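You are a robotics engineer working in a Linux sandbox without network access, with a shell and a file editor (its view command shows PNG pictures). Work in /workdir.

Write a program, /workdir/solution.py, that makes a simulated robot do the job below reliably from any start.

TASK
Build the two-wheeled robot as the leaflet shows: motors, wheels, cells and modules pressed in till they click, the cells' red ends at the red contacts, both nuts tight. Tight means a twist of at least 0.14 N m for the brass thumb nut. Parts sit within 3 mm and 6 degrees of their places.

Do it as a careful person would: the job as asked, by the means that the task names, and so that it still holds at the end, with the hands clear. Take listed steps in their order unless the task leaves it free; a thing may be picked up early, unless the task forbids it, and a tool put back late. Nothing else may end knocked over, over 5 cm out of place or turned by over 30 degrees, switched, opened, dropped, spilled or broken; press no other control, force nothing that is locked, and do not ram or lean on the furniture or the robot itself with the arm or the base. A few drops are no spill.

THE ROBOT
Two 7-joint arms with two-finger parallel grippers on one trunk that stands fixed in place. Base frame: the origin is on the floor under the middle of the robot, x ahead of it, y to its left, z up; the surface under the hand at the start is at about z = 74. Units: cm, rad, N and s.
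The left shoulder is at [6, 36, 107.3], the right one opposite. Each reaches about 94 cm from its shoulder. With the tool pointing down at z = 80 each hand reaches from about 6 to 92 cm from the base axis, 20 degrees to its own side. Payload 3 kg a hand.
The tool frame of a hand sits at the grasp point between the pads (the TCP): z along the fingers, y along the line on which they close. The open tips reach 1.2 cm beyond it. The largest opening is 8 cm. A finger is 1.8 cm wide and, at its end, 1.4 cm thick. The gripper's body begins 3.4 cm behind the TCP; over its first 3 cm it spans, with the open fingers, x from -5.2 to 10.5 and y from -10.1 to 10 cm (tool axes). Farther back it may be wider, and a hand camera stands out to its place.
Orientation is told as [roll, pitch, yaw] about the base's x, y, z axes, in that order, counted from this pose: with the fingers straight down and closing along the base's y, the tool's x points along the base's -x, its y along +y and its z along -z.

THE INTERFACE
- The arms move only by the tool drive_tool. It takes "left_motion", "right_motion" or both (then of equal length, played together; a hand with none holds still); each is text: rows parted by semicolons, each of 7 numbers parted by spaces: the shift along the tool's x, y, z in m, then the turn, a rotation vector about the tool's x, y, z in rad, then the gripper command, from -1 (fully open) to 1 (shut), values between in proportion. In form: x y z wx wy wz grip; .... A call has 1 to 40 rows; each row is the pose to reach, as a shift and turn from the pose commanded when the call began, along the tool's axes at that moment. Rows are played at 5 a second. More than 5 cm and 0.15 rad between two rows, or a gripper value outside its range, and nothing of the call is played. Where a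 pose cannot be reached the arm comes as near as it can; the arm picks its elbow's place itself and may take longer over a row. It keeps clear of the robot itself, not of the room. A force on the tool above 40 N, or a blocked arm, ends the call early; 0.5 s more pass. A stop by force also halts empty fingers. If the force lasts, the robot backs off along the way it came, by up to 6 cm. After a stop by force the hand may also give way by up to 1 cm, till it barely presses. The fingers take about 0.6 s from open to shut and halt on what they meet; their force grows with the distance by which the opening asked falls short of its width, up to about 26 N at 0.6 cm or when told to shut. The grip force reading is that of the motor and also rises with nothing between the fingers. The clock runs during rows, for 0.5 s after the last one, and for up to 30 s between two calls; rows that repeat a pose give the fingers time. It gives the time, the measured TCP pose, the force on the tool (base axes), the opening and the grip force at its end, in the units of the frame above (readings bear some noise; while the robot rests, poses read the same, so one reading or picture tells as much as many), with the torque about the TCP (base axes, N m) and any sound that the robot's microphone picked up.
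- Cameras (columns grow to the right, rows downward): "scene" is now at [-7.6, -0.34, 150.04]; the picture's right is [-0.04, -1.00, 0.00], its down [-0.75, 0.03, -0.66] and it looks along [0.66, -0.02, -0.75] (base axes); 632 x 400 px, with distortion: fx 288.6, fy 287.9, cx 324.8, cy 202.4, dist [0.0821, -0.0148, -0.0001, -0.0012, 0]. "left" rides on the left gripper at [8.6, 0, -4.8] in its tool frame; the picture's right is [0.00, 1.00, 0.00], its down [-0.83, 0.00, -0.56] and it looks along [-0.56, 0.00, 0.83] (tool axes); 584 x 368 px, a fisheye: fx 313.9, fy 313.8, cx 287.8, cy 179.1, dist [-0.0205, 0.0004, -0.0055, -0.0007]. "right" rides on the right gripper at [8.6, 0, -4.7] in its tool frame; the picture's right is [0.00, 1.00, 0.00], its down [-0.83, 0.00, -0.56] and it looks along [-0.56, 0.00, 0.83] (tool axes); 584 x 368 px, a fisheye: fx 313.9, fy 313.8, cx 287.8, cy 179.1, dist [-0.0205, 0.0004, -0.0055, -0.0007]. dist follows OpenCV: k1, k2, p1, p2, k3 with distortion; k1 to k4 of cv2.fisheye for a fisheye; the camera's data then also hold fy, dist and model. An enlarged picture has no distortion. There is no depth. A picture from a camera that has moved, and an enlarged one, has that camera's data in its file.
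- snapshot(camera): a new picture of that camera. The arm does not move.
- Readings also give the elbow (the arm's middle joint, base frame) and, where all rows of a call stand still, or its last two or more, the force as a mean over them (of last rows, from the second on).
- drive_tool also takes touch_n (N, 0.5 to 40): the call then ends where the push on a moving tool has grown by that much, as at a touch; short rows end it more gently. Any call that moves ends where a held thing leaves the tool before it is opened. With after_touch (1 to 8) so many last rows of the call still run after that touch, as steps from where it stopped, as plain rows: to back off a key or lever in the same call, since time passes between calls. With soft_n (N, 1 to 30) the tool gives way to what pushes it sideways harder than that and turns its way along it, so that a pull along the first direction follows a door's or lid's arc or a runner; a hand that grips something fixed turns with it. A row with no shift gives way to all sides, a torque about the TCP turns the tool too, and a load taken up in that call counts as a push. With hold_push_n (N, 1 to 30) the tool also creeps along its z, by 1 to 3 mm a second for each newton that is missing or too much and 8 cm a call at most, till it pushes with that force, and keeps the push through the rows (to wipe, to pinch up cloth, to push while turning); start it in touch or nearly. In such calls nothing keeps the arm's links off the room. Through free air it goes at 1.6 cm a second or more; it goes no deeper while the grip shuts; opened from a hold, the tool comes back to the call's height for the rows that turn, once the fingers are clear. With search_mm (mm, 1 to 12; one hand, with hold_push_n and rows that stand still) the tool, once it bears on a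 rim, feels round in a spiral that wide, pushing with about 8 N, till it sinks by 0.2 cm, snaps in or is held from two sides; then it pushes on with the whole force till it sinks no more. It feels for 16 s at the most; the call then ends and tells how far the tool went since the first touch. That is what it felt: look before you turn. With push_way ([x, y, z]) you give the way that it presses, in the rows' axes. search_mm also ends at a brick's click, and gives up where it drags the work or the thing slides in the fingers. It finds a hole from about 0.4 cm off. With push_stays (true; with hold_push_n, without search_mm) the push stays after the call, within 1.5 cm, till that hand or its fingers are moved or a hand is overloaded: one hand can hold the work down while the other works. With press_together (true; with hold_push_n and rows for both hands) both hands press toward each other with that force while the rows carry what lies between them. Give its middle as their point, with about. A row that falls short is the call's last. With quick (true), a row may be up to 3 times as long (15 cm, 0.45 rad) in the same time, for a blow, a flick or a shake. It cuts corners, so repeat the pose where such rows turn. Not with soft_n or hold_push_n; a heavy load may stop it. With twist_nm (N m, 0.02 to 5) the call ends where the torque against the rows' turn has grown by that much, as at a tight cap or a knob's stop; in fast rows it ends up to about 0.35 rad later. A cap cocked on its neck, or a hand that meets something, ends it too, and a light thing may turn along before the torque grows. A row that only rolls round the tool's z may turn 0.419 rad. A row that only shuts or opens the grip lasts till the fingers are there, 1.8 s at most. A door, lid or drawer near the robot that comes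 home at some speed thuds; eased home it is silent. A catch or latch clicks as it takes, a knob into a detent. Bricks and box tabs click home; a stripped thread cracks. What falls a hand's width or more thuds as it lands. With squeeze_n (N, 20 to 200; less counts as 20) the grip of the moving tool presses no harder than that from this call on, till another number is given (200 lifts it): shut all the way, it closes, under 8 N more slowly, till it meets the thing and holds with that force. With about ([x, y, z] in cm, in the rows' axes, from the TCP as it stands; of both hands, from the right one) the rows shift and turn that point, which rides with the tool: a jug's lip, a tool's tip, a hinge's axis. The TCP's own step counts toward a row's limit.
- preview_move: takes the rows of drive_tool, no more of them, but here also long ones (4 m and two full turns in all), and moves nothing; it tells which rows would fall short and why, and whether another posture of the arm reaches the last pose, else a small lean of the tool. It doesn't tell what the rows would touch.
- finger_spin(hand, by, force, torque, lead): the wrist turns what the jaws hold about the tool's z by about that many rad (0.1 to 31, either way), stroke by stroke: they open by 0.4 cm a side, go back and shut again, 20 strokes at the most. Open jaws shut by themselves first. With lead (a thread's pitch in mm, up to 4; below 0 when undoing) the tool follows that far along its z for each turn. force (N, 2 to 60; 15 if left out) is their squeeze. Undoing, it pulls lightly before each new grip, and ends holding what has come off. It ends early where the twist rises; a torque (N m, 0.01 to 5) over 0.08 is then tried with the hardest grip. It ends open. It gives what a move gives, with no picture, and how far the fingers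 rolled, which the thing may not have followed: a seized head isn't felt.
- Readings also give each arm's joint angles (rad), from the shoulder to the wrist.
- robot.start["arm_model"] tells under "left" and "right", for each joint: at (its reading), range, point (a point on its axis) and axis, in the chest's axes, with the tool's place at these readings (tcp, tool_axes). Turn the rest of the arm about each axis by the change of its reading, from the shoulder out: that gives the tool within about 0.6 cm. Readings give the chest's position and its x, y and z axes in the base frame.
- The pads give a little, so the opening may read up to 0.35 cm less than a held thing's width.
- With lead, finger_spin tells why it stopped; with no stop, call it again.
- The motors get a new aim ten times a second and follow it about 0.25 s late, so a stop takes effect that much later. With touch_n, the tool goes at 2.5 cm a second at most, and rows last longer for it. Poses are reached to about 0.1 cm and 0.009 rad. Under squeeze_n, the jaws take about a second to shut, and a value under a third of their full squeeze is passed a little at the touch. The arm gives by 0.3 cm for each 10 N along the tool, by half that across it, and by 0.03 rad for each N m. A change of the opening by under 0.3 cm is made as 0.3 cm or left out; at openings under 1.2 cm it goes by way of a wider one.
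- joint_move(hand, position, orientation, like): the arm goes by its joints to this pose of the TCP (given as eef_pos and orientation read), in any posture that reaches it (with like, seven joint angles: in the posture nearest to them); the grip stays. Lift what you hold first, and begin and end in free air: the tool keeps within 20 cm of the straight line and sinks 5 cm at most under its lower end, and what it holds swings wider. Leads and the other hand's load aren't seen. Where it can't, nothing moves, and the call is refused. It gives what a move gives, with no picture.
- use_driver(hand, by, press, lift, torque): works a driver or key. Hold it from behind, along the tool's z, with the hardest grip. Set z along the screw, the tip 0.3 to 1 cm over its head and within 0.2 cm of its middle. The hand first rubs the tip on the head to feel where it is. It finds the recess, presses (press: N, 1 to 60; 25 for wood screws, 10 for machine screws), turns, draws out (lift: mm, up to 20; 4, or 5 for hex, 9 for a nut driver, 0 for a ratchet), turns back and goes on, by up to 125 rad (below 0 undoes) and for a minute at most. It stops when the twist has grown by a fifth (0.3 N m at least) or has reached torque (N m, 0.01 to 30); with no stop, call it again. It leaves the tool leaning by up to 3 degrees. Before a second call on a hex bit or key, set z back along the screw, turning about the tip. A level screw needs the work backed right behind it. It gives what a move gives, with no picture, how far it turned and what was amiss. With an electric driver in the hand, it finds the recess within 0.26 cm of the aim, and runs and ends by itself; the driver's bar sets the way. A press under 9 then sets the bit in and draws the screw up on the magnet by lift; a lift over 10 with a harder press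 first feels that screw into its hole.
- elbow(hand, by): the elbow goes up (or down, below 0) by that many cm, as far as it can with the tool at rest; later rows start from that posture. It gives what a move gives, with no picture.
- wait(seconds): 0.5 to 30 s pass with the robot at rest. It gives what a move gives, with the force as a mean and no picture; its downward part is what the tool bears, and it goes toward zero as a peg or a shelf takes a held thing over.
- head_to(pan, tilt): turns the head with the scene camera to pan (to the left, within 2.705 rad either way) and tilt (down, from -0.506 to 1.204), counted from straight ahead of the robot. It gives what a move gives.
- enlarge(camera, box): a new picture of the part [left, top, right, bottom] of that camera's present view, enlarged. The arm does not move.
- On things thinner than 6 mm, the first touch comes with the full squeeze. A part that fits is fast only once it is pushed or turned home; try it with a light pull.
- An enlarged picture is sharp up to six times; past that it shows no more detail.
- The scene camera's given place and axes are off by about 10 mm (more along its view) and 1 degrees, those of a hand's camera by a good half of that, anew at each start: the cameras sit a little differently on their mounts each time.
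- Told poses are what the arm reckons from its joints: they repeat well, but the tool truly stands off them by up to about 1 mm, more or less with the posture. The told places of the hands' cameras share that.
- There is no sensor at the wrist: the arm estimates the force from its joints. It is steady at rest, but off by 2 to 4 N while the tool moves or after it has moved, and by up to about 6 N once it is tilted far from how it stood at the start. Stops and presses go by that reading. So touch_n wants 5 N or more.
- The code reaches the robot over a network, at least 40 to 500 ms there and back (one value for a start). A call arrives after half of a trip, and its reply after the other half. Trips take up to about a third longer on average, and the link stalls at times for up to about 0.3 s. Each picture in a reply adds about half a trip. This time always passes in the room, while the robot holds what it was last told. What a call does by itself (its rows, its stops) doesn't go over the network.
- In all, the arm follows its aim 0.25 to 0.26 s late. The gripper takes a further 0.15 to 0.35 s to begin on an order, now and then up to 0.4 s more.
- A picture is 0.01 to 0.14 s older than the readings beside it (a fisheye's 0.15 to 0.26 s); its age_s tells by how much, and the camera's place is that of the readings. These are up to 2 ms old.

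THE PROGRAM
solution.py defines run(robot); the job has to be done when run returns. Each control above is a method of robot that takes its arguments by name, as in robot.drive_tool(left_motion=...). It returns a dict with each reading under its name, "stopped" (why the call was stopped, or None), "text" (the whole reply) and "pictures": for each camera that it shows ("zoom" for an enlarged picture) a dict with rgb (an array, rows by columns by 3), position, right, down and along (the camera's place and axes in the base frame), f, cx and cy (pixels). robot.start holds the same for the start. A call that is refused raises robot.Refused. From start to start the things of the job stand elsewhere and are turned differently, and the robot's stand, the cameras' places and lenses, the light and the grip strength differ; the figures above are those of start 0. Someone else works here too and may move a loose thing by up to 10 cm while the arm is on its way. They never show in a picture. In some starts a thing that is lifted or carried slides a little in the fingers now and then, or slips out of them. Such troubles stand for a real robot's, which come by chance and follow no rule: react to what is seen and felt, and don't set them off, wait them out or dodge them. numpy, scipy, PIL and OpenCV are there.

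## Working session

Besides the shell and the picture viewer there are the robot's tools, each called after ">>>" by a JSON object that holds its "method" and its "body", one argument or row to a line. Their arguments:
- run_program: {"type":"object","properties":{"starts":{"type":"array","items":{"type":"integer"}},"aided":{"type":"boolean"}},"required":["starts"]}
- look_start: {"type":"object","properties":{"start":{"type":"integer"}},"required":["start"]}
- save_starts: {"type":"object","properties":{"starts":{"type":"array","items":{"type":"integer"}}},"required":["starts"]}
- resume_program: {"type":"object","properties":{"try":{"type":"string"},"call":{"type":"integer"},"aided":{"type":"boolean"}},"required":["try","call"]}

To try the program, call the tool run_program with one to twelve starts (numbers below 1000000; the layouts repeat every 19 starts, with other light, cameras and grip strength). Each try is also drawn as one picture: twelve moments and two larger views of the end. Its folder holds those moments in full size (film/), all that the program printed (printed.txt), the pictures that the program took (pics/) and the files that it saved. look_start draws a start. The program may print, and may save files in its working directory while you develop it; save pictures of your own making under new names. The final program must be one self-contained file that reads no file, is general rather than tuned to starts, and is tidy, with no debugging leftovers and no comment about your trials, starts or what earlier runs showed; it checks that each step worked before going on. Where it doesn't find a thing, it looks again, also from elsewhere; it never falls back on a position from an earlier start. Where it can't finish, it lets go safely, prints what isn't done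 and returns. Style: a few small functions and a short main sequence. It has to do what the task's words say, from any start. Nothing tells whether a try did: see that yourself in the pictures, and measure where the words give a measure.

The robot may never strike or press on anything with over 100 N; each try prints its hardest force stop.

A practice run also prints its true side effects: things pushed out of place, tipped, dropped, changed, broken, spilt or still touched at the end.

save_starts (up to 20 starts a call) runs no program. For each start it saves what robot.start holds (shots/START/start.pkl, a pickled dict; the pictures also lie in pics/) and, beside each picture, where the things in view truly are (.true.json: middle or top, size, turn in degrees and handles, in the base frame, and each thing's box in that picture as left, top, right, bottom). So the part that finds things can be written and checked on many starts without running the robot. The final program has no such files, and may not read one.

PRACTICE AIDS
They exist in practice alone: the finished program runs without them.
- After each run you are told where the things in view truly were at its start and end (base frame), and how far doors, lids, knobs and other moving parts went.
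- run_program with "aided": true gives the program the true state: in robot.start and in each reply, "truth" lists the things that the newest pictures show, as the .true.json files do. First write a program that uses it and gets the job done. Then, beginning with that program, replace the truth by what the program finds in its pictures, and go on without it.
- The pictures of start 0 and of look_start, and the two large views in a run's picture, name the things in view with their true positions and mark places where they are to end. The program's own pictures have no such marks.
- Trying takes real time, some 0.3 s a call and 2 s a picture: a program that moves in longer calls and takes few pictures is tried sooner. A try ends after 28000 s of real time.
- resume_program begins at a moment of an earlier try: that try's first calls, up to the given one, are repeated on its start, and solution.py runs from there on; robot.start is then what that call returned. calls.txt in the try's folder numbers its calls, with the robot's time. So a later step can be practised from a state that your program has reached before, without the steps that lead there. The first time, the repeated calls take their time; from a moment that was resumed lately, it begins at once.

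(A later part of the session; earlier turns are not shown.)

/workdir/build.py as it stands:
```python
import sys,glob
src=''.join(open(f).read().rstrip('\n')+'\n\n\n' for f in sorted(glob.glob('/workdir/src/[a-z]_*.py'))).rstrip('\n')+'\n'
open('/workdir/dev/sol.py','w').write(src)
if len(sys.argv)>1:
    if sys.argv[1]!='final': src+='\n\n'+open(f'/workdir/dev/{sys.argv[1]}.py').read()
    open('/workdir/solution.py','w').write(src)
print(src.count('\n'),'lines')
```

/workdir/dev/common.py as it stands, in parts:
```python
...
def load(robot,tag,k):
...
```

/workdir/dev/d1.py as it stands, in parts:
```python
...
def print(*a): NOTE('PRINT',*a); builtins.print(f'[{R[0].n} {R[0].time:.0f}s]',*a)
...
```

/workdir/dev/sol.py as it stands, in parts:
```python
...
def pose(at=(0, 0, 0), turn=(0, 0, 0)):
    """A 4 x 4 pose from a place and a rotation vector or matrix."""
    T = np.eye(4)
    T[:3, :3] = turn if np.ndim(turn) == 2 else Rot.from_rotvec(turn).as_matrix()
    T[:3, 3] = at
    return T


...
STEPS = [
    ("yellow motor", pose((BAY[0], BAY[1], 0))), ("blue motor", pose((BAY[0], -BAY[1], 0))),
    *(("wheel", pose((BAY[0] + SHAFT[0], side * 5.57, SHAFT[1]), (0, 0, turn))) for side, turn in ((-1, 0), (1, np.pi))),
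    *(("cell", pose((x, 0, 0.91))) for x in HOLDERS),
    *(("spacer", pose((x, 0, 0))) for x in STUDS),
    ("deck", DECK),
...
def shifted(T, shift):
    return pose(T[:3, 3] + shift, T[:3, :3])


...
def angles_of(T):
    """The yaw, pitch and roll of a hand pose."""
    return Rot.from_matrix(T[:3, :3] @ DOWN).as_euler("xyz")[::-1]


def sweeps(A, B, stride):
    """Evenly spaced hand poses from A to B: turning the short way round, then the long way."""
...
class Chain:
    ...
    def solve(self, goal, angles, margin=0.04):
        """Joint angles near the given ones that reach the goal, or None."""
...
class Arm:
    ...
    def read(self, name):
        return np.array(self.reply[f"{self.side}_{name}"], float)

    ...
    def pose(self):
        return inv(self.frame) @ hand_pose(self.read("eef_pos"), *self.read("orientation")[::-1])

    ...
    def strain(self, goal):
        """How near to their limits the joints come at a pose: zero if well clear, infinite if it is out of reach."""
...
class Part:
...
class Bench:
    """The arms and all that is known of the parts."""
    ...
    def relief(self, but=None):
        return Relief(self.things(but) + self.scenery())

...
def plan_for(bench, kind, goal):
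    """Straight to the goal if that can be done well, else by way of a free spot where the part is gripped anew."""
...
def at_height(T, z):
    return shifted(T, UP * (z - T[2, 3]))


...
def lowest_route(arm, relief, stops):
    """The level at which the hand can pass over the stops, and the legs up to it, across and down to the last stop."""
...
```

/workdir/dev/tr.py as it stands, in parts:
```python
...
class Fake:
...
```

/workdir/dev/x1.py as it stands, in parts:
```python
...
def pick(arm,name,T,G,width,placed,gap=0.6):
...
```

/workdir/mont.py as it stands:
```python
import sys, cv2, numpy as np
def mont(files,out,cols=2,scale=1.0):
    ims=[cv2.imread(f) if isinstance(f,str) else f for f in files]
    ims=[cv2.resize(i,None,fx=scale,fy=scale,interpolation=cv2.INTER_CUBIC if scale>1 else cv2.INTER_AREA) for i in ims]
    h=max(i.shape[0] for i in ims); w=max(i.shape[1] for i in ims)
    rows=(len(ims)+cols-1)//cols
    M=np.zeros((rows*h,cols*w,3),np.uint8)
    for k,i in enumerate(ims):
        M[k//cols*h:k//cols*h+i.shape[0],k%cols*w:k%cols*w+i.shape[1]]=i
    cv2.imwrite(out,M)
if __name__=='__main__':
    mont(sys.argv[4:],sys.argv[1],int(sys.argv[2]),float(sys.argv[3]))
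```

```bash
cd /workdir; cat src/g_find.py src/h_survey.py
```

```text
# ---------------------------------------------------------------- finding things

def evenly_lit(tints, scale):
    """Tints with the slow changes of brightness taken out, as the bare table and mat show them."""
    misses = tints[..., None, :] - TINTS[GROUNDS]
    nearest = np.linalg.norm(misses[..., 1:], axis=-1).argmin(-1)
    miss, light = np.take_along_axis(misses, nearest[..., None, None], -2)[..., 0, :], 0
    for spread in (0.3, 0.12):
        weight = np.exp(-0.5 * (((miss[..., 1:] / 0.04) ** 2).sum(-1) + ((miss[..., 0] - light) / spread) ** 2))
        light = cv2.GaussianBlur(weight * miss[..., 0], (0, 0), 1.5 * scale) / (cv2.GaussianBlur(weight, (0, 0), 1.5 * scale) + 0.02)
    return tints - light[..., None] * np.float32((1, 0, 0))


class Evidence:
    """For each pixel of a view, at half its size: how much better each paint explains it than the table and the known things do."""

    def __init__(self, view, things=()):
        self.view, self.scale = view, view.f / 2 / (view.eye[2] - TABLE)
        tints = evenly_lit(tint(cv2.resize(view.rgb, None, fx=0.5, fy=0.5, interpolation=cv2.INTER_AREA)), self.scale)
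        self.maps = np.array([likeness(tints, paint) for paint in range(len(PAINTS))])
        light, *colour = np.moveaxis((tints[..., None, :] - TINTS[GROUNDS]) / (0.1, 0.045, 0.045), -1, 0)
        shade = np.where(light < 0, np.minimum(light ** 2, 3 + light ** 2 / 9), light ** 2)
        usual, painted = np.exp(-0.5 * (shade + np.square(colour).sum(0))).max(-1), self.painted(things)
        for paint in np.unique(painted[painted != UNKNOWN]):
            usual = np.maximum(usual, self.maps[paint] * self.widened(painted == paint))
        self.maps = np.log((self.maps + 0.05) / (usual + 0.05)).astype(np.float32)
        self.open = np.pad(np.ones(np.subtract(usual.shape, 2), bool), 1)
        self.maps *= self.open

    def painted(self, things):
        """The paint that the things give each pixel."""
        image = np.full(self.maps.shape[1:], UNKNOWN, np.int16)
        solids = [(PAINTS.index(paint), carry(T, points)) for shape, T in things for paint, points in shape.solids]
        for paint, points in sorted(solids, key=lambda solid: solid[1][:, 2].max()):
            pixels = np.clip(self.view.project(points) / 2, -3000, 3000)
            cv2.fillConvexPoly(image, cv2.convexHull(pixels.round().astype(np.int32)), paint)
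        return image

    def widened(self, mask):
        return cv2.dilate(mask.astype(np.uint8), np.ones((int(0.6 * self.scale) | 1,) * 2, np.uint8)) > 0

    def leave_out(self, *things):
        self.open &= ~self.widened(self.painted(things) != UNKNOWN)
        self.maps *= self.open

    def cells(self, points):
        pixels = (self.view.project(points) / 2 + 0.25).astype(int)
        return np.clip(pixels[..., 1], 0, self.open.shape[0] - 1), np.clip(pixels[..., 0], 0, self.open.shape[1] - 1)

    def scores(self, shape, T, shifts, count):
        """The evidence, in square centimetres, for the shape at T moved by each of the shifts."""
        view, middle = self.view, carry(T, shape.middle)
        line = np.linspace(-1, 1, count) * shape.radius
        ahead = unit(middle - view.eye)
        across = unit(np.cross(ahead, view.T[:3, 1]))
        rays = unit(middle - view.eye + line[:, None, None] * across + line[:, None] * np.cross(ahead, across)).reshape(-1, 3)
        depth, paint = shape.cast(T, view.eye, rays)
        hit = paint != UNKNOWN
        rows, columns = self.cells(view.eye + rays[hit] * depth[hit, None] + shifts[:, None])
        return self.maps[paint[hit], rows, columns].sum(-1) * (line[1] - line[0]) ** 2

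    def best(self, shape, poses, reach, steps, count):
        """The likeliest of the poses, each moved up to the reach over the table, and its evidence."""
        shifts = np.array(list(product(*(np.linspace(-far, far, steps) for far in np.broadcast_to(reach, 2)), [0])))
        scores = np.array([self.scores(shape, T, shifts, count) for T in poses])
        which, where = np.unravel_index(scores.argmax(), scores.shape)
        return shifted(poses[which], shifts[where]), scores.max()

    def spots(self, shape, things):
        """Shifts from the table's origin to where the shape's paints stand out, on the table or on one of the things."""
        strength = cv2.GaussianBlur(np.maximum(self.maps[np.unique(shape.paint)].max(0), 0), (0, 0), 0.25 * shape.radius * self.scale)
        size, eye = int(2 * shape.radius * self.scale) | 1, self.view.eye
        peaks = np.argwhere((strength == cv2.dilate(strength, np.ones((size, size), np.uint8))) & (strength > 0.4))
        rays = self.view.rays(peaks[np.argsort(-strength[tuple(peaks.T)])[:6], ::-1] * 2)
        for ray, depth in zip(rays, cast(things, eye, rays)[0]):
            for level in {TABLE, max(TABLE, eye[2] + depth * ray[2])}:
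                x, y, _ = eye + ray * (level + 1.3 - eye[2]) / ray[2]
                if -40 < x < 28 and abs(y) < 52:
                    yield x, y, level - TABLE


def bedded(kind, T):
    """T at the height of the holder that is made for this kind, if it lies over that."""
    for holder, spot, reach, height in BEDS:
        if holder == kind and np.abs(T[:2, 3] - spot).max() < reach:
            return at_height(T, TABLE + height)
    return T


Sighting = namedtuple("Sighting", "score seen kind pose")


def recognise(evidence, kind, rough, others, tumbled):
    """Refine a rough pose of a resting part, trying the other turns that look alike as well."""
    shape, askew = SHAPES[kind], (0.5, 0.5, 0.5, 0.15, 0.15, 0.15)
    flat = (0.5, 0.5, 0.03, 0.003, 0.003, 0.1 if len(spun(kind, rough)) > 1 else 0.001)
    slacks = [askew] if kind == "deck" else [flat, askew] if tumbled else [flat]

    def refined(T):
        T, seen, *_ = surest(*(fit(shape, T, [evidence.view], slack, 0.2 + 0.13 * shape.radius, others, count=500) for slack in slacks))
        return Sighting(evidence.best(shape, [T], 0.05, 3, 60)[1], seen, kind, T)
    found = [refined(bedded(kind, rough))]
    if found[0].seen > 0.25:
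        turns = [evidence.best(shape, [T], 0.12, 3, 44) for T in spun(kind, found[0].pose)]
        scores = np.array([score for _, score in turns])
        peaks = (scores > np.roll(scores, 1)) & (scores >= np.roll(scores, -1)) & (scores > 0.8 * scores[0])
        found += [refined(turns[k][0]) for k in np.argsort(-scores) if peaks[k] and k][:3]
    ALTERNATIVES(found)
    best = max(found, key=lambda sighting: sighting.score * sighting.seen)
    if kind == "wheel":
        return best._replace(pose=evidence.best(shape, [best.pose, best.pose @ pose(turn=(0, 0, np.pi))], 0, 1, 150)[0])
    return best


def sightings(evidence, kinds, others, tumbled):
    """The parts of the given kinds that a view shows: lying as they were laid out, or tumbled in any way."""
    rough = []
    for kind in kinds:
        shape = SHAPES[kind]
        for spot, T in product(evidence.spots(shape, others if tumbled else ()), restings(kind)[:None if tumbled else 1]):
            found, score = evidence.best(shape, spun(kind, shifted(T, spot)), 0.7 * shape.radius, 15, 18)
            rough.append(Sighting(score, 0, kind, found))
    for score, _, kind, T in sorted(rough, key=lambda sighting: -sighting.score):
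        shape = SHAPES[kind]
        if evidence.best(shape, [T], 0, 1, 18)[1] > max(0.6 * score, 0.35 * shape.radius ** 2):
            found = recognise(evidence, kind, T, others, tumbled)
            whole = evidence.open[evidence.cells(carry(found.pose, shape.wires))].mean()
            LOG(found, whole)
            if found.seen > 0.45:
                evidence.leave_out((shape, found.pose))
                if whole > 0.85:
                    yield found


def viewpoint(arm, point, yaw, pitch, distance):
    """The hand pose whose camera looks at a point from this far."""
    T = hand_pose(ORIGIN, yaw, pitch)
    camera = T @ arm.camera
    return shifted(T, point - distance * camera[:3, 2] - camera[:3, 3])
# ---------------------------------------------------------------- getting to know the bench

TABLE_HEIGHT = 74.0
WORKPLACE = Shape(*CHASSIS.solids, *FIXTURES.solids)
CALIBRATION_VIEWS = ((0.9, -0.3, 24), (0, -0.45, 26), (0, 0.4, 20), (-0.9, 0.3, 21), (-1.7, -0.15, 24))
FIRST_SWEEP = ((7, 11), (7, 33), (-20, 33), (-20, 11), (-20, -11), (-20, -33), (7, -33), (7, -11))
SECOND_SWEEP = tuple(product((-5, 15, -28), (0, 22, -22, 44, -44)))


def patch(xs, ys):
    return np.stack(np.meshgrid(xs, ys, [TABLE]), -1).reshape(-1, 3)


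def colour_of(view, points):
    pixels = view.project(points)
    return np.median(view.colours(pixels[view.shows(pixels)][None])[0], 0)


def yawed(at, most, count):
    return [pose(at, (0, 0, yaw)) for yaw in np.linspace(-most, most, count)]


def face(bench, arms, point, yaw, pitch, distance):
    """Bring the first of the arms that can do it to look at a point from about this direction. Returns that arm, or None."""
    for less, arm in product((0, 0.15, 0.3, 0.5), arms):
        T = viewpoint(arm, point, arm.sign * yaw, pitch - less, distance)
        if arm.strain(shifted(T, 2 * arm.outward(T))) < np.inf:
            arm.opening = 8
            try:
                travel(bench, arm, T)
                return arm
            except Trouble:
                park(bench, arm)
    return None


def look_from(bench, arms, point, radius, *direction):
    arm = face(bench, arms, point, *direction)
    return arm and arm.look(point, radius)


def locate_chassis(bench):
    """Roughly where the chassis stands, from the head's camera; both arms take that as their frame."""
    for pan in (0.0, 0.3, -0.3):
        bench.robot.head_to(pan=pan, tilt=0.85)
        picture = bench.robot.enlarge(camera="scene", box=[166, 105, 466, 295])["pictures"]["zoom"]
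        ahead = np.array(picture["along"])
        frame = pose(picture["position"] + ahead * (TABLE_HEIGHT - TABLE - picture["position"][2]) / ahead[2])
        view = View(picture, inv(frame) @ camera_pose(picture), 1.0)
        view.rgb /= colour_of(view, patch(np.arange(-25, -10), np.arange(-30, 30)))
        T, score = Evidence(view).best(WORKPLACE, yawed(ORIGIN, 0.15, 3), 25, 51, 70)
        NOTE("chassis", (frame @ T)[:3, 3], yaw_of(T), score)
        if score > 120:
            for arm in bench.arms:
                arm.frame = frame @ T
            return
    raise Trouble("the chassis was not found")


def calibrate(bench, arm):
    """Learn from views of the chassis how the camera sits, its colour cast and where this arm has the chassis."""
    beside, slack = patch(np.arange(-11, 13), (-10, -8.5, -7, 7, 8.5, 10)), (1, 1, 1, 0.02, 0.02, 0.03)
    sights, tones = [], []
    view = look_from(bench, [arm], ORIGIN, 16, 0, 0, 32)
    if view:
        tone = colour_of(view, beside) / PAINT["mat"]
        view.rgb, arm.white = view.rgb / tone.astype(np.float32), arm.white * tone
        T = fit(CHASSIS, Evidence(view).best(WORKPLACE, yawed(ORIGIN, 0.15, 7), 6, 25, 120)[0], [view], slack, 1.0)[0]
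        arm.frame = arm.frame @ pose((*T[:2, 3], 0), (0, 0, yaw_of(T)))
    for direction in CALIBRATION_VIEWS:
        view = look_from(bench, [arm], ORIGIN, 11, *direction)
        if view:
            rough = Evidence(view).best(CHASSIS, [HERE], 1.5, 13, 100)[0]
            T, seen, _, firmness = fit(CHASSIS, fit(CHASSIS, rough, [view], slack, 0.8)[0], [view], slack, 0.2)
            if seen > 0.5:
                sights.append((view.T, inv(view.T) @ T, firmness))
                tones.append(colour_of(view, beside) / PAINT["mat"])
    if len(sights) < 3:
        raise Trouble(f"the {arm.side} camera does not show the chassis")
    arm.mount, T, miss = solve_mount(sights)
    arm.frame, arm.white = arm.frame @ T, arm.white * np.median(tones, 0)
    NOTE("mount", len(sights), arm.mount[:3, 3], arm.frame[:3, 3], round(miss, 2))


def leaflet_in(view):
    rough = Evidence(view).best(LEAFLET, yawed((19.5, 0, 0), 0.12, 9), (5, 15), 31, 130)[0]
    return fit(LEAFLET, rough, [view], (1, 1, 0.02, 0.002, 0.002, 0.03), 0.8)[:2]


def locate_leaflet(bench):
    for yaw in (0, -0.3):
        view = look_from(bench, bench.arms, (20, 0, 0), 36, yaw, -0.1, 44)
        T, seen = leaflet_in(view) if view else (None, 0)
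        NOTE("leaflet", T[:2, 3], np.degrees(yaw_of(T)), seen)
        if seen > 0.35:
            bench.leaflet = T
            return
    raise Trouble("the leaflet was not found")


def evidence_in(bench, arm, view, but=None):
    """What a view shows besides the work, the fingers, the scenery and the other loose parts."""
    loose = [(part.shape, part.pose) for part in bench.parts if not part.placed and part is not but]
    evidence = Evidence(view, bench.things(but))
    evidence.leave_out(fingers(arm), *bench.scenery(), *loose)
    return evidence


def search(bench, near=None):
    """Look over the bench until every part is accounted for; first round the point where one was lost."""
    lookouts = [(spot, 0, 0.2) for spot in FIRST_SWEEP] + [(spot, -0.6, 0) for spot in SECOND_SWEEP]
    if near is not None:
        lookouts.sort(key=lambda lookout: np.linalg.norm(lookout[0] - near[:2]))
        lookouts[:0] = [(near[:2], 0, 0.2), (near[:2], -0.8, 0)]
    for count, (spot, yaw, pitch) in enumerate(lookouts):
        if not bench.missing():
            break
        arms = sorted(bench.arms, key=lambda arm: -arm.sign * spot[1] - 10 * (arm is bench.working))
        view = look_from(bench, arms, (*spot, TABLE), 16, yaw, pitch, 34)
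        if view:
            arm, tumbled = bench.working, near is not None or count >= len(FIRST_SWEEP)
            for found in sightings(evidence_in(bench, arm, view), bench.missing(), around(bench, arm, None), tumbled):
                if found.kind in bench.missing():
                    bench.parts.append(Part(found.kind, found.pose))
                    FOUND(bench, found)


def survey(bench):
    for arm in bench.arms:
        arm.frame = pose((66, 0, TABLE_HEIGHT - TABLE))
        park(bench, arm)
    locate_chassis(bench)
    for arm in reversed(bench.arms):
        calibrate(bench, arm)
    locate_leaflet(bench)
    search(bench)
```

```bash
cd /workdir; cat src/i_steps.py; cat dev/tr.py dev/lg.py dev/p3.py
```

```text
# ---------------------------------------------------------------- measuring from close by

def sight(bench, arm, part):
    """Measure a loose part anew."""
    evidence = evidence_in(bench, arm, arm.look(part.middle, part.shape.radius + 1.5), but=part)
    rough = evidence.best(part.shape, spun(part.kind, part.pose, range(-30, 31, 10)), 1.0, 11, 30)[0]
    found = recognise(evidence, part.kind, rough, around(bench, arm, part), tumbled=True)
    if found.seen < 0.4:
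        raise Trouble("it is not where it was")
    part.pose = found.pose


def measure(bench, arm, part, expected, *other_guesses):
    """From one picture: the fit of a part near its expected pose, and how far the work under it is displaced."""
    decks = [(p.shape, p.pose) for p in bench.parts if p.kind == "deck" and p.placed]
    base, at = (decks or [(CHASSIS, HERE)])[0]
    view, others = arm.look(carry(expected, part.shape.middle), max(part.shape.radius + 1.5, 4.5)), around(bench, arm, part, base)

    def fitted(guess, slack, reach):
        return fit(part.shape, guess, [view], slack, reach, others + [(base, at)], arm.pose[:3, :3], 600)
    found = surest(fitted(expected, (0.05, 0.05, 0.04, 0.002, 0.002, 0.003), 0.2),
                   *(fitted(guess, (0.3, 0.1, 0.3, 0.02, 0.1, 0.02), 0.5) for guess in (expected, *other_guesses)))
    work = fit(base, at, [view], (0.15, 0.15, 0.1, 0.003, 0.003, 0.01), 0.25, others + [(part.shape, found.pose)])
    return found, work.pose @ inv(at)


def measure_hold(bench, arm):
    """Learn how the load sits in the fingers, where it may have slid. Returns how far the work is displaced."""
    slid = [shifted(arm.pose @ pose(turn=(0, tilt, 0)) @ inv(arm.hold), -sunk * UP) for sunk, tilt in product((0, 0.7, 1.4), (0, -0.3, 0.3))]
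    found, shift = measure(bench, arm, arm.load, *slid)
    if found.seen < 0.25 or arm.width < 0.5:
        raise Trouble("it is not seen in the fingers")
    arm.hold = inv(found.pose) @ arm.pose
    return shift


def apart(A, B, distance, angle):
    miss = offset(A, B)
    return np.linalg.norm(miss[:3]) > distance or np.linalg.norm(miss[3:]) > angle


# ---------------------------------------------------------------- taking and putting down

def take(bench, plan):
    """Grip and lift the planned part. False if a close look has made the plan out of date."""
    arm, part, planned = plan.arm, plan.part, plan.part.pose
    arm.opening = min(8, plan.grasp.width + 2 * plan.gap)
    travel(bench, arm, shifted(plan.pick, 5.5 * UP))
    sight(bench, arm, part)
    if apart(planned, part.pose, 0.4, 0.06):
        return False
    pick = part.pose @ inv(planned) @ plan.pick
    arm.move(shifted(pick, 2.5 * UP))
    if not arm.move(pick, 0.5, touch_n=10) and not arm.near(pick, 0.3):
        raise Trouble("the fingers met something")
    arm.settle(pick, 0.08)
    hold = inv(part.pose) @ arm.pose
    if not -0.4 < arm.grip(0) - plan.grasp.width < 0.25 + (plan.gap > 1):
        raise Trouble("it was not gripped as meant")
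    arm.load, arm.hold = part, hold
    if not arm.move(shifted(pick, 2.5 * UP), 0.6):
        raise Trouble("it did not come up")
    return True


def bring(bench, arm, place, short):
    """Carry the load to a little short of a place, and make sure that the hand still finds room there."""
    hold = arm.hold
    travel(bench, arm, shifted(place @ hold, short))
    measure_hold(bench, arm)
    if apart(hold, arm.hold, 0.3, 0.08):
        if not hand_choices(bench.relief(but=arm.load), place[None], Grasp(arm.hold, arm.width, 0), (0.25,), 0):
            raise Trouble("it has slid too far in the fingers")


def let_go(arm):
    if arm.load:
        arm.lose_load()
    arm.grip(arm.width + 0.6)
    arm.move(shifted(arm.pose, 3 * UP), 0.75)


def set_down(bench, arm, place):
    """Lower the load until it rests at about this pose."""
    part = arm.load
    bring(bench, arm, place, 2 * UP)
    arm.move(shifted(place @ arm.hold, 0.8 * UP))
    arm.move(shifted(place @ arm.hold, -0.1 * UP), 0.2, touch_n=6)
    let_go(arm)
    part.pose = place


def release(bench):
    """Free the working hand: what it still holds is laid on a free spot, or failing that lowered where it is."""
    arm = bench.working
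    if arm and arm.load:
        part = arm.load
        place = shifted(part.pose, free_spot(bench, part) - part.middle)
        try:
            return set_down(bench, arm, shifted(place, UP * (TABLE - carry(place, part.shape.points)[:, 2].min())))
        except Trouble:
            with suppress(Trouble):
                arm.move(at_height(arm.pose, TABLE + 2), 0.5, touch_n=6)
    if arm:
        let_go(arm)


# ---------------------------------------------------------------- mounting

def way_in(kind, goal):
    return goal[:3, 1] if kind == "wheel" else -UP


def line_up(bench, arm, goal):
    """Hold the load just outside its seat. Returns the hand's pose for the seated part."""
    kind, shift = arm.load.kind, HERE
    ahead = -way_in(kind, goal) * (ENTRY.get(kind, 0.7) + 0.45)
    hover, let_go_at = shifted(goal, ahead), shifted(goal, UP * LET_GO.get(kind, 0))
    bring(bench, arm, let_go_at, hover[:3, 3] - let_go_at[:3, 3] + 1.5 * UP)
    for _ in range(4):
        arm.settle(shift @ hover @ arm.hold, 0.06)
        shift = measure_hold(bench, arm)
        if not apart(arm.pose @ inv(arm.hold), shift @ hover, 0.2, 0.03):
            arm.settle(shift @ hover @ arm.hold)
            return shift @ goal @ arm.hold
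    raise Trouble("it could not be lined up")


def short_of(arm, end, way):
    return offset(arm.pose, end)[:3] @ way


def slide_in(arm, end, way, beyond):
    """Go along the way until the part bears; where it meets a rim early, feel for the hole."""
    arm.move(shifted(end, beyond * way), 0.2, touch_n=8)
    if short_of(arm, end, way) > 0.4:
        arm.drive([arm.pose] * 10, hold_push_n=10, search_mm=3, push_way=(way @ arm.pose[:3, :3]).tolist())
        arm.move(shifted(end, beyond * way + np.cross(way, np.cross(offset(end, arm.pose)[:3], way))), 0.2, touch_n=6)
    if short_of(arm, end, way) > 0.4 and not arm.clicked:
        arm.move(shifted(arm.pose, -1.2 * way), 0.4)
        raise Trouble("it does not go in")


def push(arm, way, force):
    """Press along the way, unless a click has been heard. The aim is slanted to undo the arm's sideways give."""
    outward = unit(arm.outward(arm.pose) * (1, 1, 0))
    aim = way + 0.4 * (outward @ way * UP + UP @ way * outward)
    if not arm.clicked:
        arm.move(shifted(arm.pose, (0.8 + force / 20) * aim), 0.15, touch_n=force)


def press(bench, part, goal):
    """Press a part home with the shut fingertips of either hand."""
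    way, relief = way_in(part.kind, goal), bench.relief(but=part)
    tips = [Grasp(hand_pose(PRESS_AT[part.kind], yaw), 0.0, 0) for yaw in np.radians((90, 270) if part.kind == "wheel" else range(0, 360, 90))]
    choices = sorted((c for tip in tips for c in hand_choices(relief, goal[None], tip, (0,), 0.1)), key=lambda choice: choice[0])
    for arm in sorted(bench.arms, key=lambda arm: arm is not bench.working):
        choice = best_reached(arm, choices)
        if choice:
            arm.opening = 0
            travel(bench, arm, shifted(choice[1], -1.2 * way))
            arm.settle(shifted(choice[1], -1.0 * way))
            arm.move(shifted(choice[1], 0.4 * way), 0.25, touch_n=8)
            for force in (22, 34):
                push(arm, way, force)
            arm.move(shifted(choice[1], -1.0 * way), 0.5)
            arm.opening = 4
            arm.move(shifted(arm.pose, 3 * UP), rest=3)
            return
    raise Trouble("no hand finds room to press it home")


def bears_twist(arm):
    """Turn the nut on with the hardest grip till the fingers slip, and let go. Whether it bore more than counts as tight."""
    start = arm.pose @ pose(turn=(0, 0, min(0, arm.roll_left() - 0.9)))
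    turns = [start @ pose(turn=(0, 0, angle)) for angle in np.arange(0.04, 0.7, 0.04)]
    arm.settle(start, 0.1)
    arm.grip(0)
    bore = not arm.drive(turns[:12], twist_nm=TIGHT + 0.04)
    arm.move(turns[-1])
    arm.grip(arm.width + 0.9)
    arm.move(start)
    return bore


def screw_on(arm, end):
    """Run a nut down its stud and tighten it."""
    arm.move(end, 0.15, touch_n=6)
    height = short_of(arm, end, -UP)
    NOTE("nut height", height)
    if abs(height - 0.5) > 0.25:
        arm.move(shifted(arm.pose, 1.2 * UP), 0.4)
        raise Trouble("it does not meet the thread")
    arm.load = None
    for _ in range(8):
        arm.reply = arm.robot.finger_spin(hand=arm.side, by=14 if height > 0.05 else 5, force=15, torque=0.18, lead=0.7)
        height -= 0.1 * arm.reply["fingers rolled"] / (2 * np.pi)
        seated, arm.opening = arm.reply["stopped"] or height < -0.05, arm.width
        arm.settle(pose(end[:3, 3] + (max(height, 0) + 0.1) * UP, arm.pose[:3, :3]), 0.06)
        if seated and height < 0.2:
            bore = [bears_twist(arm) for _ in range(3)]
            NOTE("twist", bore, height)
            if sum(bore) >= 2:
                return
    raise Halt("a nut does not get tight")


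def insert(bench, plan, goal):
    """Bring the held part into its seat and let go of it."""
    arm, kind, seat = plan.arm, plan.part.kind, shifted(plan.put, -UP * LET_GO.get(plan.part.kind, 0))
    end, way = line_up(bench, arm, seat), way_in(kind, seat)
    if kind == "nut":
        screw_on(arm, end)
    elif kind in ("cell", "spacer", "deck"):
        slide_in(arm, shifted(end, UP * LET_GO.get(kind, 0)), way, 0.0)
    else:
        slide_in(arm, end, way, 0.4)
        NOTE("short", short_of(arm, end, way))
        push(arm, way, 22)
    let_go(arm)
    plan.part.pose = goal


def height_in_seat(bench, part, goal):
    """How far a part stands out of its seat; infinite if it is not in it. A view that says no is checked from elsewhere."""
    way, middle = way_in(part.kind, goal), carry(goal, part.shape.middle)
    arms = sorted(bench.arms, key=lambda arm: arm is not bench.working)
    for yaw in (None, 0.9, -0.9):
        arm = bench.working if yaw is None else face(bench, arms, middle, yaw, -0.1, 18)
        if arm:
            found, shift = measure(bench, arm, part, goal, shifted(goal, -0.5 * way))
            height = offset(found.pose, shift @ goal)[:3] @ way
            NOTE("check", part.kind, offset(shift @ goal, found.pose) * (1, 1, 1, 57, 57, 57), round(found.seen, 2), bench.clicked)
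            if found.seen > 0.33 and height < 0.9 and not apart(shifted(found.pose, height * way), shift @ goal, 0.25, 0.1 + 0.2 * abs(height)):
                return height
    return np.inf


def secure(bench, part, goal):
    """Whether a part sits in its place; one that has to click and has not yet is pressed home."""
    if part.kind not in PRESS_AT:
        return height_in_seat(bench, part, goal) < 0.25
    for _ in range(2):
        if not bench.clicked and height_in_seat(bench, part, goal) < 0.9:
            press(bench, part, goal)
    return bench.clicked


# ---------------------------------------------------------------- the job

def attempt(bench, plan, goal):
    """Carry out a plan. Whether its part now sits at the goal."""
    if not take(bench, plan):
        return False
    if not plan.direct:
        set_down(bench, plan.arm, plan.put)
        return False
    insert(bench, plan, goal)
    if not secure(bench, plan.part, goal):
        raise (Halt if plan.part.kind == "nut" else Trouble)("it does not sit in its place")
    return True


def recover(bench, part, goal):
    """Free the hand and find a part again, or all loose parts if things keep going wrong. Whether it is at its goal after all."""
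    release(bench)
    if part and np.linalg.norm(part.pose[:3, 3] - goal[:3, 3]) < 8 and secure(bench, part, goal):
        return True
    if part and (bench.failures["left"] + bench.failures["right"]) % 3:
        bench.parts.remove(part)
        search(bench, part.middle)
    else:
        bench.parts = [part for part in bench.parts if part.placed]
        search(bench)
    return False


def do_step(bench, kind, goal):
    """Get one part to its place, starting afresh whenever something goes wrong."""
    bench.begin_step()
    plan, troubled = None, False
    for _ in range(14):
        try:
            if troubled and recover(bench, plan and plan.part, goal):
                break
            plan, troubled = plan_for(bench, kind, goal), False
            if plan is None:
                raise Trouble("no hand finds room to take it" if bench.loose(kind) else "it is not found")
            PLANNED(bench, plan)
            if attempt(bench, plan, goal):
                break
        except Trouble as trouble:
            print(f"{kind}: {trouble}")
            bench.failures.update((plan.arm.side, id(plan.grasp)) if plan else ())
            troubled = True
    else:
        raise Halt(f"the {kind} could not be mounted")
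    plan.part.pose, plan.part.placed = goal, True


def run(robot):
    bench, remaining = Bench(robot), list(STEPS)
    try:
        survey(bench)
        while remaining:
            do_step(bench, *remaining[0])
            remaining.pop(0)
    except (Halt, Trouble, robot.Refused) as trouble:
        print(f"Stopped: {trouble}. Not done: {', '.join(kind for kind, _ in remaining)}.")
        release(bench)
    if bench.working:
        park(bench, bench.working)
from sol import *
import nolog
import pickle,json,sys,time
sys.path.insert(0,'/workdir')
from mont import mont
np.set_printoptions(precision=3,suppress=True,linewidth=200)
def start(s): return pickle.load(open(f'/workdir/shots/{s}/start.pkl','rb'))
def things(s): return json.load(open(f'/workdir/shots/{s}/pics/000_scene.true.json'))['things']
def centre(s):
    w=[t['centre'] for t in things(s) if t['name']=='drive wheel']
    return np.array([w[0][0]-5,(w[0][1]+w[1][1])/2,77.03])
src=open('/workdir/dev/x1.py').read(); exec(src[src.index('def truth_pose'):src.index('def keep')])
class Fake:
    def __init__(s,st): s.start=st
def bench_of(s):
    b=Bench(Fake(start(s))); C=centre(s)
    for a in b.arms: a.frame=pose(C)
    b.parts=[Part(*truth_pose(t,C)) for t in things(s)]
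    return b
def bench_of(s):
    b=Bench(Fake(start(s))); C=centre(s)
    for a in b.arms: a.frame=pose(C)
    b.parts=[Part(*truth_pose(t,C)) for t in things(s)]; b.leaflet=pickle.load(open('/workdir/dev/leaflets.pkl','rb'))[s]
    return b
def looks(run): return pickle.load(open(f'/workdir/runs/{run}/looks.pkl','rb'))
def view_of(run,L):
    import glob
    files=sorted(glob.glob(f'/workdir/runs/{run}/pics/*_zoom.png'),key=lambda f:int(f.split('/')[-1].split('_')[0]))
    all_=looks(run)['looks']; k=[l['call'] for l in all_].index(L['call']); f=files[len(files)-len(all_)+k]
    return View(dict(rgb=cv2.imread(f)[:,:,::-1],f=L['f'],cx=L['c'][0],cy=L['c'][1]),L['T'],L['white'])
def look_at(run,call):
    L=[l for l in looks(run)['looks'] if l['call']==call][0]; return L,view_of(run,L)
def things_at(L,but=None,base=True): return [(CHASSIS,HERE),(FIXTURES,HERE)][0 if base else 1:]+[(SHAPES[k],T) for i,(k,T,p) in enumerate(L['parts']) if i!=but]+[(Shape(*finger_solids(L['width'])),L['hand'])]
import sys,glob,re
for d in sorted(glob.glob(f'/workdir/runs/{int(sys.argv[1]):03d}_start*'),key=lambda d:int(d.split('start')[-1])):
    L=open(d+'/log.txt').read().split('\n'); print('==',d.split('/')[-1],[l for l in L if 'STEP' in l][-1:],L[-2][:14])
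    for l in L:
        if re.search(sys.argv[2] if len(sys.argv)>2 else 'PRINT|SLID|Traceback|Error|passed its limit|thud|crack',l): print('  ',l[:int(sys.argv[3]) if len(sys.argv)>3 else 170])
import pickle
def run(robot):
    print(robot.start['text']); pickle.dump({k:v for k,v in robot.start.items() if k!='pictures'},open('reply.pkl','wb'))
    robot.snapshot(camera='left')
```

```bash
cd /workdir; ls runs | tail -12; python dev/lg.py 22 'PRINT' 120; ls runs/022_start4; grep -n -B6 -A6 'finds no way' runs/022_start4/log.txt | cut -c1-200 | head -50
```

```text
018_start1
019_start1
020_start1
021_start9
022_start2
022_start3
022_start4
022_start5
022_start6
022_start7
022_start8
022_start9
== 022_start2 ['[722 1777s] STEP 15 controller at call 722'] [747 1823s]   
   [122 269s] PRINT wheel: the left arm finds no way
   [141 318s] PRINT wheel: the right arm finds no way
   [209 451s] PRINT cell: it slipped out of the fingers
   [219 473s] PRINT cell: the left arm finds no way
   [230 501s] PRINT cell: it is not where it was
   [365 770s] PRINT deck: it slipped out of the fingers
   [379 798s] PRINT deck: it slipped out of the fingers
   [392 830s] PRINT deck: it is not seen in the fingers
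== 022_start3 ['[574 1548s] STEP 15 controller at call 574'] [595 1599s]   
   [403 1155s] PRINT screen: no hand finds room to take it
== 022_start4 ['[488 1229s] STEP 15 controller at call 488'] [509 1272s]   
   [127 271s] PRINT wheel: the left arm finds no way
== 022_start5 ['[122 248s] STEP 3 wheel at call 122'] [374 798s]    
   [129 265s] PRINT wheel: the left arm finds no way
   [146 309s] PRINT wheel: the right arm finds no way
   [180 375s] PRINT wheel: it could not be lined up
   [204 433s] PRINT wheel: the right arm was held up
   [233 486s] PRINT wheel: it could not be lined up
   [252 538s] PRINT wheel: the right arm finds no way
   [297 629s] PRINT wheel: it could not be lined up
   [313 670s] PRINT wheel: the left arm finds no way
   [348 738s] PRINT wheel: it could not be lined up
   [372 795s] PRINT wheel: the right arm was held up
   [372 795s] PRINT Stopped: the wheel could not be mounted. Not done: wheel, cell, cell, spacer, spacer, deck, nut, nut, s
== 022_start6 ['[495 1204s] STEP 15 controller at call 495'] [518 1245s]   
== 022_start7 ['[48 120s] STEP 0 yellow motor at call 48'] [242 458s] PRI
   [51 132s] PRINT yellow motor: it is not where it was
   [242 458s] PRINT Stopped: the yellow motor could not be mounted. Not done: yellow motor, blue motor, wheel, wheel, cell,
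== 022_start8 ['[588 1486s] STEP 15 controller at call 588'] [605 1526s]   
   [155 322s] PRINT cell: the left arm finds no way
   [217 444s] PRINT cell: it does not go in
   [529 1360s] PRINT sensor: the left arm finds no way
== 022_start9 ['[769 1989s] STEP 15 controller at call 769'] [788 2031s]   
   [73 184s] PRINT yellow motor: it slipped out of the fingers
   [171 388s] PRINT wheel: the left arm finds no way
   [187 427s] PRINT wheel: the right arm finds no way
   [226 515s] PRINT cell: it slipped out of the fingers
   [240 555s] PRINT cell: the right arm finds no way
   [291 674s] PRINT cell: it slipped out of the fingers
   [315 736s] PRINT cell: it slipped out of the fingers
   [330 765s] PRINT cell: the right arm was held up
   [362 840s] PRINT cell: the right arm finds no way
   [380 884s] PRINT cell: the right arm finds no way
   [413 955s] PRINT cell: it slipped out of the fingers
   [440 1020s] PRINT cell: it slipped out of the fingers
   [686 1813s] PRINT driver: it slipped out of the fingers
calls.txt
film
film.png
log.txt
looks.pkl
pics
printed.txt
solution.py
st_0.pkl
st_1.pkl
st_10.pkl
st_11.pkl
st_12.pkl
st_13.pkl
st_14.pkl
st_15.pkl
st_2.pkl
st_3.pkl
st_4.pkl
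st_5.pkl
st_6.pkl
st_7.pkl
st_8.pkl
st_9.pkl
56-[117 247s] short 0.04076263702244632
57-[118 250s]       {'touch_n': 22} pos [57.49, -6.65, 78.91] F [0.3, -3.1, -0.9] w 5.3 | touch9 | heard: snap
58-[120 253s] STEP 3 wheel at call 120
59-[120 253s] plan wheel [ 5.   14.98 -0.03] left cost 1.9 direct w 5.39 gap 0.6 leans 0 0
60-[123 263s]    alt wheel [(180, 39.5, 0.71), (0, 38.8, 0.65)]
61-[123 263s]   sight wheel [ 0.1   0.01 -0.12 -0.28  0.01 -1.27] 0.71
62:[127 271s] PRINT wheel: the left arm finds no way
63-[129 276s]      meas wheel [-0.04 -0.01  0.05  0.02 -0.    0.03] seen 0.80 sup 1021 work [0. 0. 0. 0.] 
64-[131 280s]       {'touch_n': 6} pos [39.42, 5.4, 77.36] F [0.1, 2.0, 2.4] w 5.3 |  | 
65-[135 288s]    alt wheel [(0, 25.3, 0.83), (180, 25.3, 0.83)]
66-[135 288s]    cand wheel [-22.04   6.04  -0.35] up 1.00 seen 0.83 q 1.66 whole 1.00
67-[135 288s] plan wheel [-22.04   6.04  -0.35] left cost 4.2 direct w 5.39 gap 0.6 leans 0 0
68-[137 295s]    alt wheel [(0, 35.7, 0.74), (180, 36.8, 0.72)]
```

```bash
cd /workdir; python build.py p3; sed -n 120,130p runs/022_start4/calls.txt | cut -c1-150
```

```text
1558 lines
120 252.8 s drive_tool
121 258.0 s drive_tool
122 263.3 s drive_tool
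123 263.5 s enlarge
124 265.8 s drive_tool
125 267.4 s drive_tool
126 269.4 s drive_tool
127 271.0 s drive_tool
128 275.6 s drive_tool
129 275.8 s enlarge
130 278.7 s drive_tool
```

>>> {"method": "resume_program", "body": {
  "try": "022_start4",
  "call": 127
}}

```text
start 4: the program ran to its end; ended at 271 s after 1 calls; force stops 0; side effects: rv wheel left is still touched; picture: runs/023_start4/film.png
truly, at the start (base frame, cm): tall spacer middle [48.8, 18.6, 75.4], turned 168.0 degrees; tall spacer middle [78.2, 25.7, 75.4], turned -82.0 degrees; carrier deck middle [67.5, -24.7, 75.5], turned -96.0 degrees; yellow drive motor middle [58.7, 11.8, 75.1], turned 52.0 degrees; drive wheel middle [66.5, 14.0, 77.0], turned 90.0 degrees; blue drive motor middle [44.2, -4.4, 75.1], turned -171.0 degrees; drive wheel middle [66.5, -16.0, 77.0], turned 90.0 degrees; long battery cell middle [44.1, 28.5, 74.9], turned 3.0 degrees; long battery cell middle [54.0, 32.8, 74.9], turned 93.0 degrees; brass thumb nut middle [66.2, 20.1, 74.8], turned 56.0 degrees; brass thumb nut middle [61.4, 28.7, 74.8], turned -32.0 degrees; buzzer module middle [78.1, -8.1, 74.9], turned -2.0 degrees; main controller module middle [40.9, -13.0, 74.6], turned 81.0 degrees; motor driver module middle [49.3, -16.9, 75.0], turned 34.0 degrees; screen module middle [52.0, -22.8, 74.6], turned 42.0 degrees; distance sensor middle [36.3, -28.4, 74.8], turned 103.0 degrees
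truly, at the end (base frame, cm): tall spacer middle [48.8, 18.6, 75.4], turned 168.0 degrees; tall spacer middle [78.2, 25.7, 75.4], turned -82.0 degrees; carrier deck middle [67.5, -24.7, 75.5], turned -96.0 degrees; yellow drive motor middle [59.6, 2.5, 78.2], turned -90.0 degrees; drive wheel middle [66.5, 14.0, 79.5], turned -2.0 degrees; blue drive motor middle [59.6, -4.3, 78.2], turned -90.0 degrees; drive wheel middle [57.5, -6.5, 78.2], turned 3.0 degrees; long battery cell middle [44.1, 28.5, 74.9], turned 3.0 degrees; long battery cell middle [54.0, 32.8, 74.9], turned 93.0 degrees; brass thumb nut middle [66.2, 20.1, 74.8], turned 56.0 degrees; brass thumb nut middle [61.4, 28.7, 74.8], turned -32.0 degrees; buzzer module middle [78.1, -8.1, 74.9], turned -2.0 degrees; main controller module middle [40.9, -13.0, 74.6], turned 81.0 degrees; motor driver module middle [49.3, -16.9, 75.0], turned 34.0 degrees; screen module middle [52.0, -22.8, 74.6], turned 42.0 degrees; distance sensor middle [36.3, -28.4, 74.8], turned 103.0 degrees
time: 271.0
left_eef_pos: [66.46, 14.29, 80.16]
left_orientation: [0.003, -0.009, -1.582]
left_wrist_force: [0.8, 1.3, 1.2]
left_ft_torque: [-0.16, 0.06, 0.04]
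left_grip_width: 5.3
left_gripper_force: 28.2
left_joint angles: [0.091, 0.689, 0.264, 1.838, -0.269, 0.642, -1.07]
left_elbow: [31.92, 31.51, 126.6]
right_eef_pos: [55.85, -49.96, 99.94]
right_orientation: [0.002, -0.002, 0.0]
right_wrist_force: [-0.8, 0.4, -1.5]
right_ft_torque: [0.04, -0.15, -0.02]
right_grip_width: 5.92
right_gripper_force: 0.1
right_joint angles: [-0.592, -0.003, 0.318, 2.271, 0.003, 0.873, -0.276]
right_elbow: [13.87, -38.19, 138.91]
left joints allow a turn about the tool's z of: [2.967, -3.84]
chest position: [0.01, 0.01, 107.3]
chest axes: [[1.0, 0.0, -0.0001], [0.0, 1.0, 0.0], [0.0001, 0.0, 1.0]]
head pan, tilt: [0.0, 0.852]
```

```bash
cd /workdir/dev; cat nolog.py; cat > t5.py <<'E'
from tr import *
import sol
S=pickle.load(open('/workdir/runs/022_start4/st_3.pkl','rb')); rep=pickle.load(open('/workdir/runs/023_start4/reply.pkl','rb'))
st=dict(rep); st['arm_model']=S['model']; st['pictures']={s:a['lens'] for s,a in zip(('left','right'),S['arms'])}
b=Bench(Fake(st)); b.leaflet=S['leaflet']
for a,d in zip(b.arms,S['arms']): a.__dict__.update(d)
for k,T,p in S['parts']: b.parts.append(Part(k,T)); b.parts[-1].placed=p
b.working=b.arms[1]
plan=plan_for(b,*STEPS[3]); arm=plan.arm
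print(arm.side,angles_of(plan.pick),angles_of(plan.put@plan.grasp.pose),plan.pick[:3,3],(plan.put@plan.grasp.pose)[:3,3])
arm.load=plan.part; arm.hold=plan.grasp.pose
goal=shifted(plan.put@arm.hold,(0,1.4,1.5)); print(arm.strain(goal))
print(arm.pose[:3,3],arm.read('joint angles'),arm.chain.low,arm.chain.high)
for leg in sweeps(arm.pose,at_height(goal,8),2.5):
    q=arm.read('joint angles'); print('leg',len(leg))
    for T in leg[2:-1:3]+leg[-1:]:
        q=arm.chain.solve(arm.frame@T,q); print(angles_of(T),q)
        if q is None: break
print(lowest_route(arm,b.relief(but=arm.load),[arm.pose,goal]))
E
python t5.py
```

```text
import sol
for n in ('NOTE','LOG','ALTERNATIVES','FOUND','PLANNED'): setattr(sol,n,lambda *a:None)
left [-1.554 -0.002 -0.   ] [-1.571 -0.    -0.   ] [ 5.    15.276  0.619] [-3.9   5.87  1.75]
0.0
[ 5.125 15.309  3.   ] [ 0.091  0.689  0.264  1.838 -0.269  0.642 -1.07 ] [-2.862 -1.728 -2.862  0.105 -2.862 -0.576 -3.648] [2.862 1.728 2.862 3.037 2.862 3.124 2.077]
leg 6
[-1.575 -0.004  0.002] [ 0.146  0.579  0.289  1.96  -0.26   0.635 -0.977]
[-1.571 -0.     0.   ] [ 0.204  0.48   0.322  2.051 -0.246  0.646 -0.884]
leg 45
[-1.998 -0.008  0.003] [ 0.021  0.692  0.348  1.849 -0.349  0.659 -1.427]
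[-2.416 -0.008  0.003] [-0.045  0.698  0.43   1.859 -0.428  0.679 -1.784]
[-2.835 -0.007  0.002] [-0.109  0.708  0.511  1.868 -0.505  0.702 -2.143]
[ 3.03  -0.007  0.002] [-0.17   0.722  0.589  1.877 -0.58   0.727 -2.503]
[ 2.612 -0.006  0.002] [-0.228  0.74   0.665  1.885 -0.653  0.754 -2.864]
[ 2.194 -0.005  0.002] [-0.282  0.761  0.739  1.894 -0.723  0.782 -3.229]
[ 1.776 -0.005  0.002] [-0.334  0.786  0.81   1.903 -0.79   0.812 -3.596]
[ 1.357 -0.004  0.001] None
(np.float64(6.770000004768372), [[array([[ 0.009,  1.   ,  0.003,  5.125],
       [ 1.   , -0.009, -0.009, 15.309],
       [-0.009,  0.003, -1.   ,  4.885],
       [ 0.   ,  0.   ,  0.   ,  1.   ]]), array([[ 0.009,  1.   ,  0.003,  5.125],
       [ 1.   , -0.009, -0.009, 15.309],
       [-0.009,  0.003, -1.   ,  6.77 ],
       [ 0.   ,  0.   ,  0.   ,  1.   ]])], [array([[ 0.007,  1.   ,  0.002,  3.32 ],
       [ 1.   , -0.007, -0.007, 13.701],
       [-0.007,  0.002, -1.   ,  6.77 ],
       [ 0.   ,  0.   ,  0.   ,  1.   ]]), array([[ 0.005,  1.   ,  0.002,  1.515],
       [ 1.   , -0.005, -0.005, 12.093],
       [-0.005,  0.002, -1.   ,  6.77 ],
       [ 0.   ,  0.   ,  0.   ,  1.   ]]), array([[ 0.004,  1.   ,  0.001, -0.29 ],
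       [ 1.   , -0.004, -0.004, 10.485],
       [-0.004,  0.001, -1.   ,  6.77 ],
       [ 0.   ,  0.   ,  0.   ,  1.   ]]), array([[ 0.002,  1.   ,  0.001, -2.095],
       [ 1.   , -0.002, -0.002,  8.878],
       [-0.002,  0.001, -1.   ,  6.77 ],
       [ 0.   ,  0.   ,  0.   ,  1.   ]]), array([[-0.  ,  1.  ,  0.  , -3.9 ],
       [ 1.  ,  0.  , -0.  ,  7.27],
       [-0.  ,  0.  , -1.  ,  6.77],
       [ 0.  ,  0.  ,  0.  ,  1.  ]])], [array([[-0.  ,  1.  ,  0.  , -3.9 ],
       [ 1.  ,  0.  , -0.  ,  7.27],
       [-0.  ,  0.  , -1.  ,  5.01],
       [ 0.  ,  0.  ,  0.  ,  1.  ]]), array([[-0.  ,  1.  ,  0.  , -3.9 ],
       [ 1.  ,  0.  , -0.  ,  7.27],
       [-0.  ,  0.  , -1.  ,  3.25],
       [ 0.  ,  0.  ,  0.  ,  1.  ]])]])
```

```bash
cd /workdir; grep -n -A22 '^def take' src_v2/i_steps.py | head -40; grep -n -B8 -A3 'finds no way' runs/022_start8/log.txt | cut -c1-200 | tail -30
```

```text
12:def take(bench, plan):
13-    """Grip and lift the planned part. False if a close look has made the plan out of date."""
14-    arm, part, planned = plan.arm, plan.part, plan.part.pose
15-    arm.opening = min(8, plan.grasp.width + 2 * plan.gap)
16-    travel(bench, arm, shifted(plan.pick, 5.5 * UP))
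17-    sight(bench, arm, part)
18-    moved = offset(planned, part.pose)
19-    if np.linalg.norm(moved[:3]) > 0.4 or np.linalg.norm(moved[3:]) > 0.06:
20-        return False
21-    pick = part.pose @ inv(planned) @ plan.pick
22-    arm.move(shifted(pick, 2.5 * UP))
23-    if not arm.move(pick, 0.5, touch_n=10) and not arm.near(pick, 0.3):
24-        raise Trouble("the fingers met something")
25-    arm.settle(pick, 0.08)
26-    hold = inv(part.pose) @ arm.pose
27-    if not -0.4 < arm.grip(0) - plan.grasp.width < 0.25 + (plan.gap > 1):
28-        raise Trouble("it was not gripped as meant")
29-    arm.load, arm.hold = part, hold
30-    if not arm.move(shifted(pick, 2.5 * UP), 0.6):
31-        raise Trouble("it did not come up")
32-    return True
33-
34-
60-[135 285s]      meas wheel [-0.03 -0.    0.03  0.03  0.   -0.02] seen 0.68 sup 811 work [-0.04  0.04  0.04 -0.17] 
61-[140 292s]      meas wheel [0.01 0.01 0.01 0.03 0.   0.01] seen 0.73 sup 893 work [-0.02  0.04  0.02 -0.06] 
62-[145 302s]       {'touch_n': 8} pos [62.5, 9.87, 78.87] F [0.8, 3.0, 0.7] w 5.31 | touch10 | 
63-[145 302s] short 0.003054525427736544
64-[146 305s]       {'touch_n': 22} pos [62.51, 9.73, 78.91] F [-0.2, 5.2, -0.3] w 5.31 | touch10 | heard: snap
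65-[148 308s] STEP 4 cell at call 148
66-[148 308s] plan cell [-20.97  11.31  -2.13] left cost -0.3 direct w 6.5 gap 0.6 leans 0 0
67-[150 313s]   sight cell [ 0.03 -0.01 -0.07  0.   -0.01 -0.2 ] 0.75
68:[155 322s] PRINT cell: the left arm finds no way
69-[157 326s]      meas cell [-0.01 -0.1   0.01 -0.01  0.01  0.03] seen 0.67 sup 634 work [0. 0. 0. 0.] 
70-[159 330s]       {'touch_n': 6} pos [44.59, -0.2, 76.3] F [0.3, 1.1, 1.1] w 6.42 |  | 
71-[163 337s]    cand cell [-21.94  -4.01  -2.13] up 1.00 seen 0.76 q 2.50 whole 1.00
--
195-[506 1315s]      meas buzzer [ 0.08 -0.03  0.    0.01 -0.03 -0.  ] seen 0.62 sup 170 work [-0.03 -0.08  0.01 -0.63] 
196-[511 1322s]      meas buzzer [ 0.01  0.01  0.02  0.   -0.01  0.01] seen 0.63 sup 196 work [-0.02 -0.07  0.01 -0.59] 
197-[516 1331s]       {'touch_n': 8} pos [61.12, 0.79, 82.36] F [-0.4, 0.3, 2.2] w 1.68 | touch8 | 
198-[516 1331s] short 0.13793859219860494
199-[517 1334s]       {'touch_n': 22} pos [61.06, 0.76, 82.21] F [0.3, 0.2, 1.4] w 1.68 | touch13 | heard: snap
200-[519 1337s] STEP 14 sensor at call 519
201-[519 1337s] plan sensor [-3.07 14.58 -2.32] left cost 11.2 relay w 4.5 gap 0.6 leans 30 60
202-[522 1350s]   sight sensor [-0.02 -0.04  0.   -0.05  0.05 -0.02] 0.69
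203:[529 1360s] PRINT sensor: the left arm finds no way
204-[531 1366s]      meas sensor [ 0.11  0.01  0.07 -1.13  1.17 -0.39] seen 0.59 sup 771 work [0. 0. 0. 0.] 
205-[533 1370s]       {'touch_n': 6} pos [46.15, 0.93, 76.09] F [2.3, 0.2, 1.2] w 4.39 |  | 
206-[537 1379s]    cand sensor [-20.84  -3.99  -2.33] up -0.00 seen 0.75 q 3.82 whole 1.00
```

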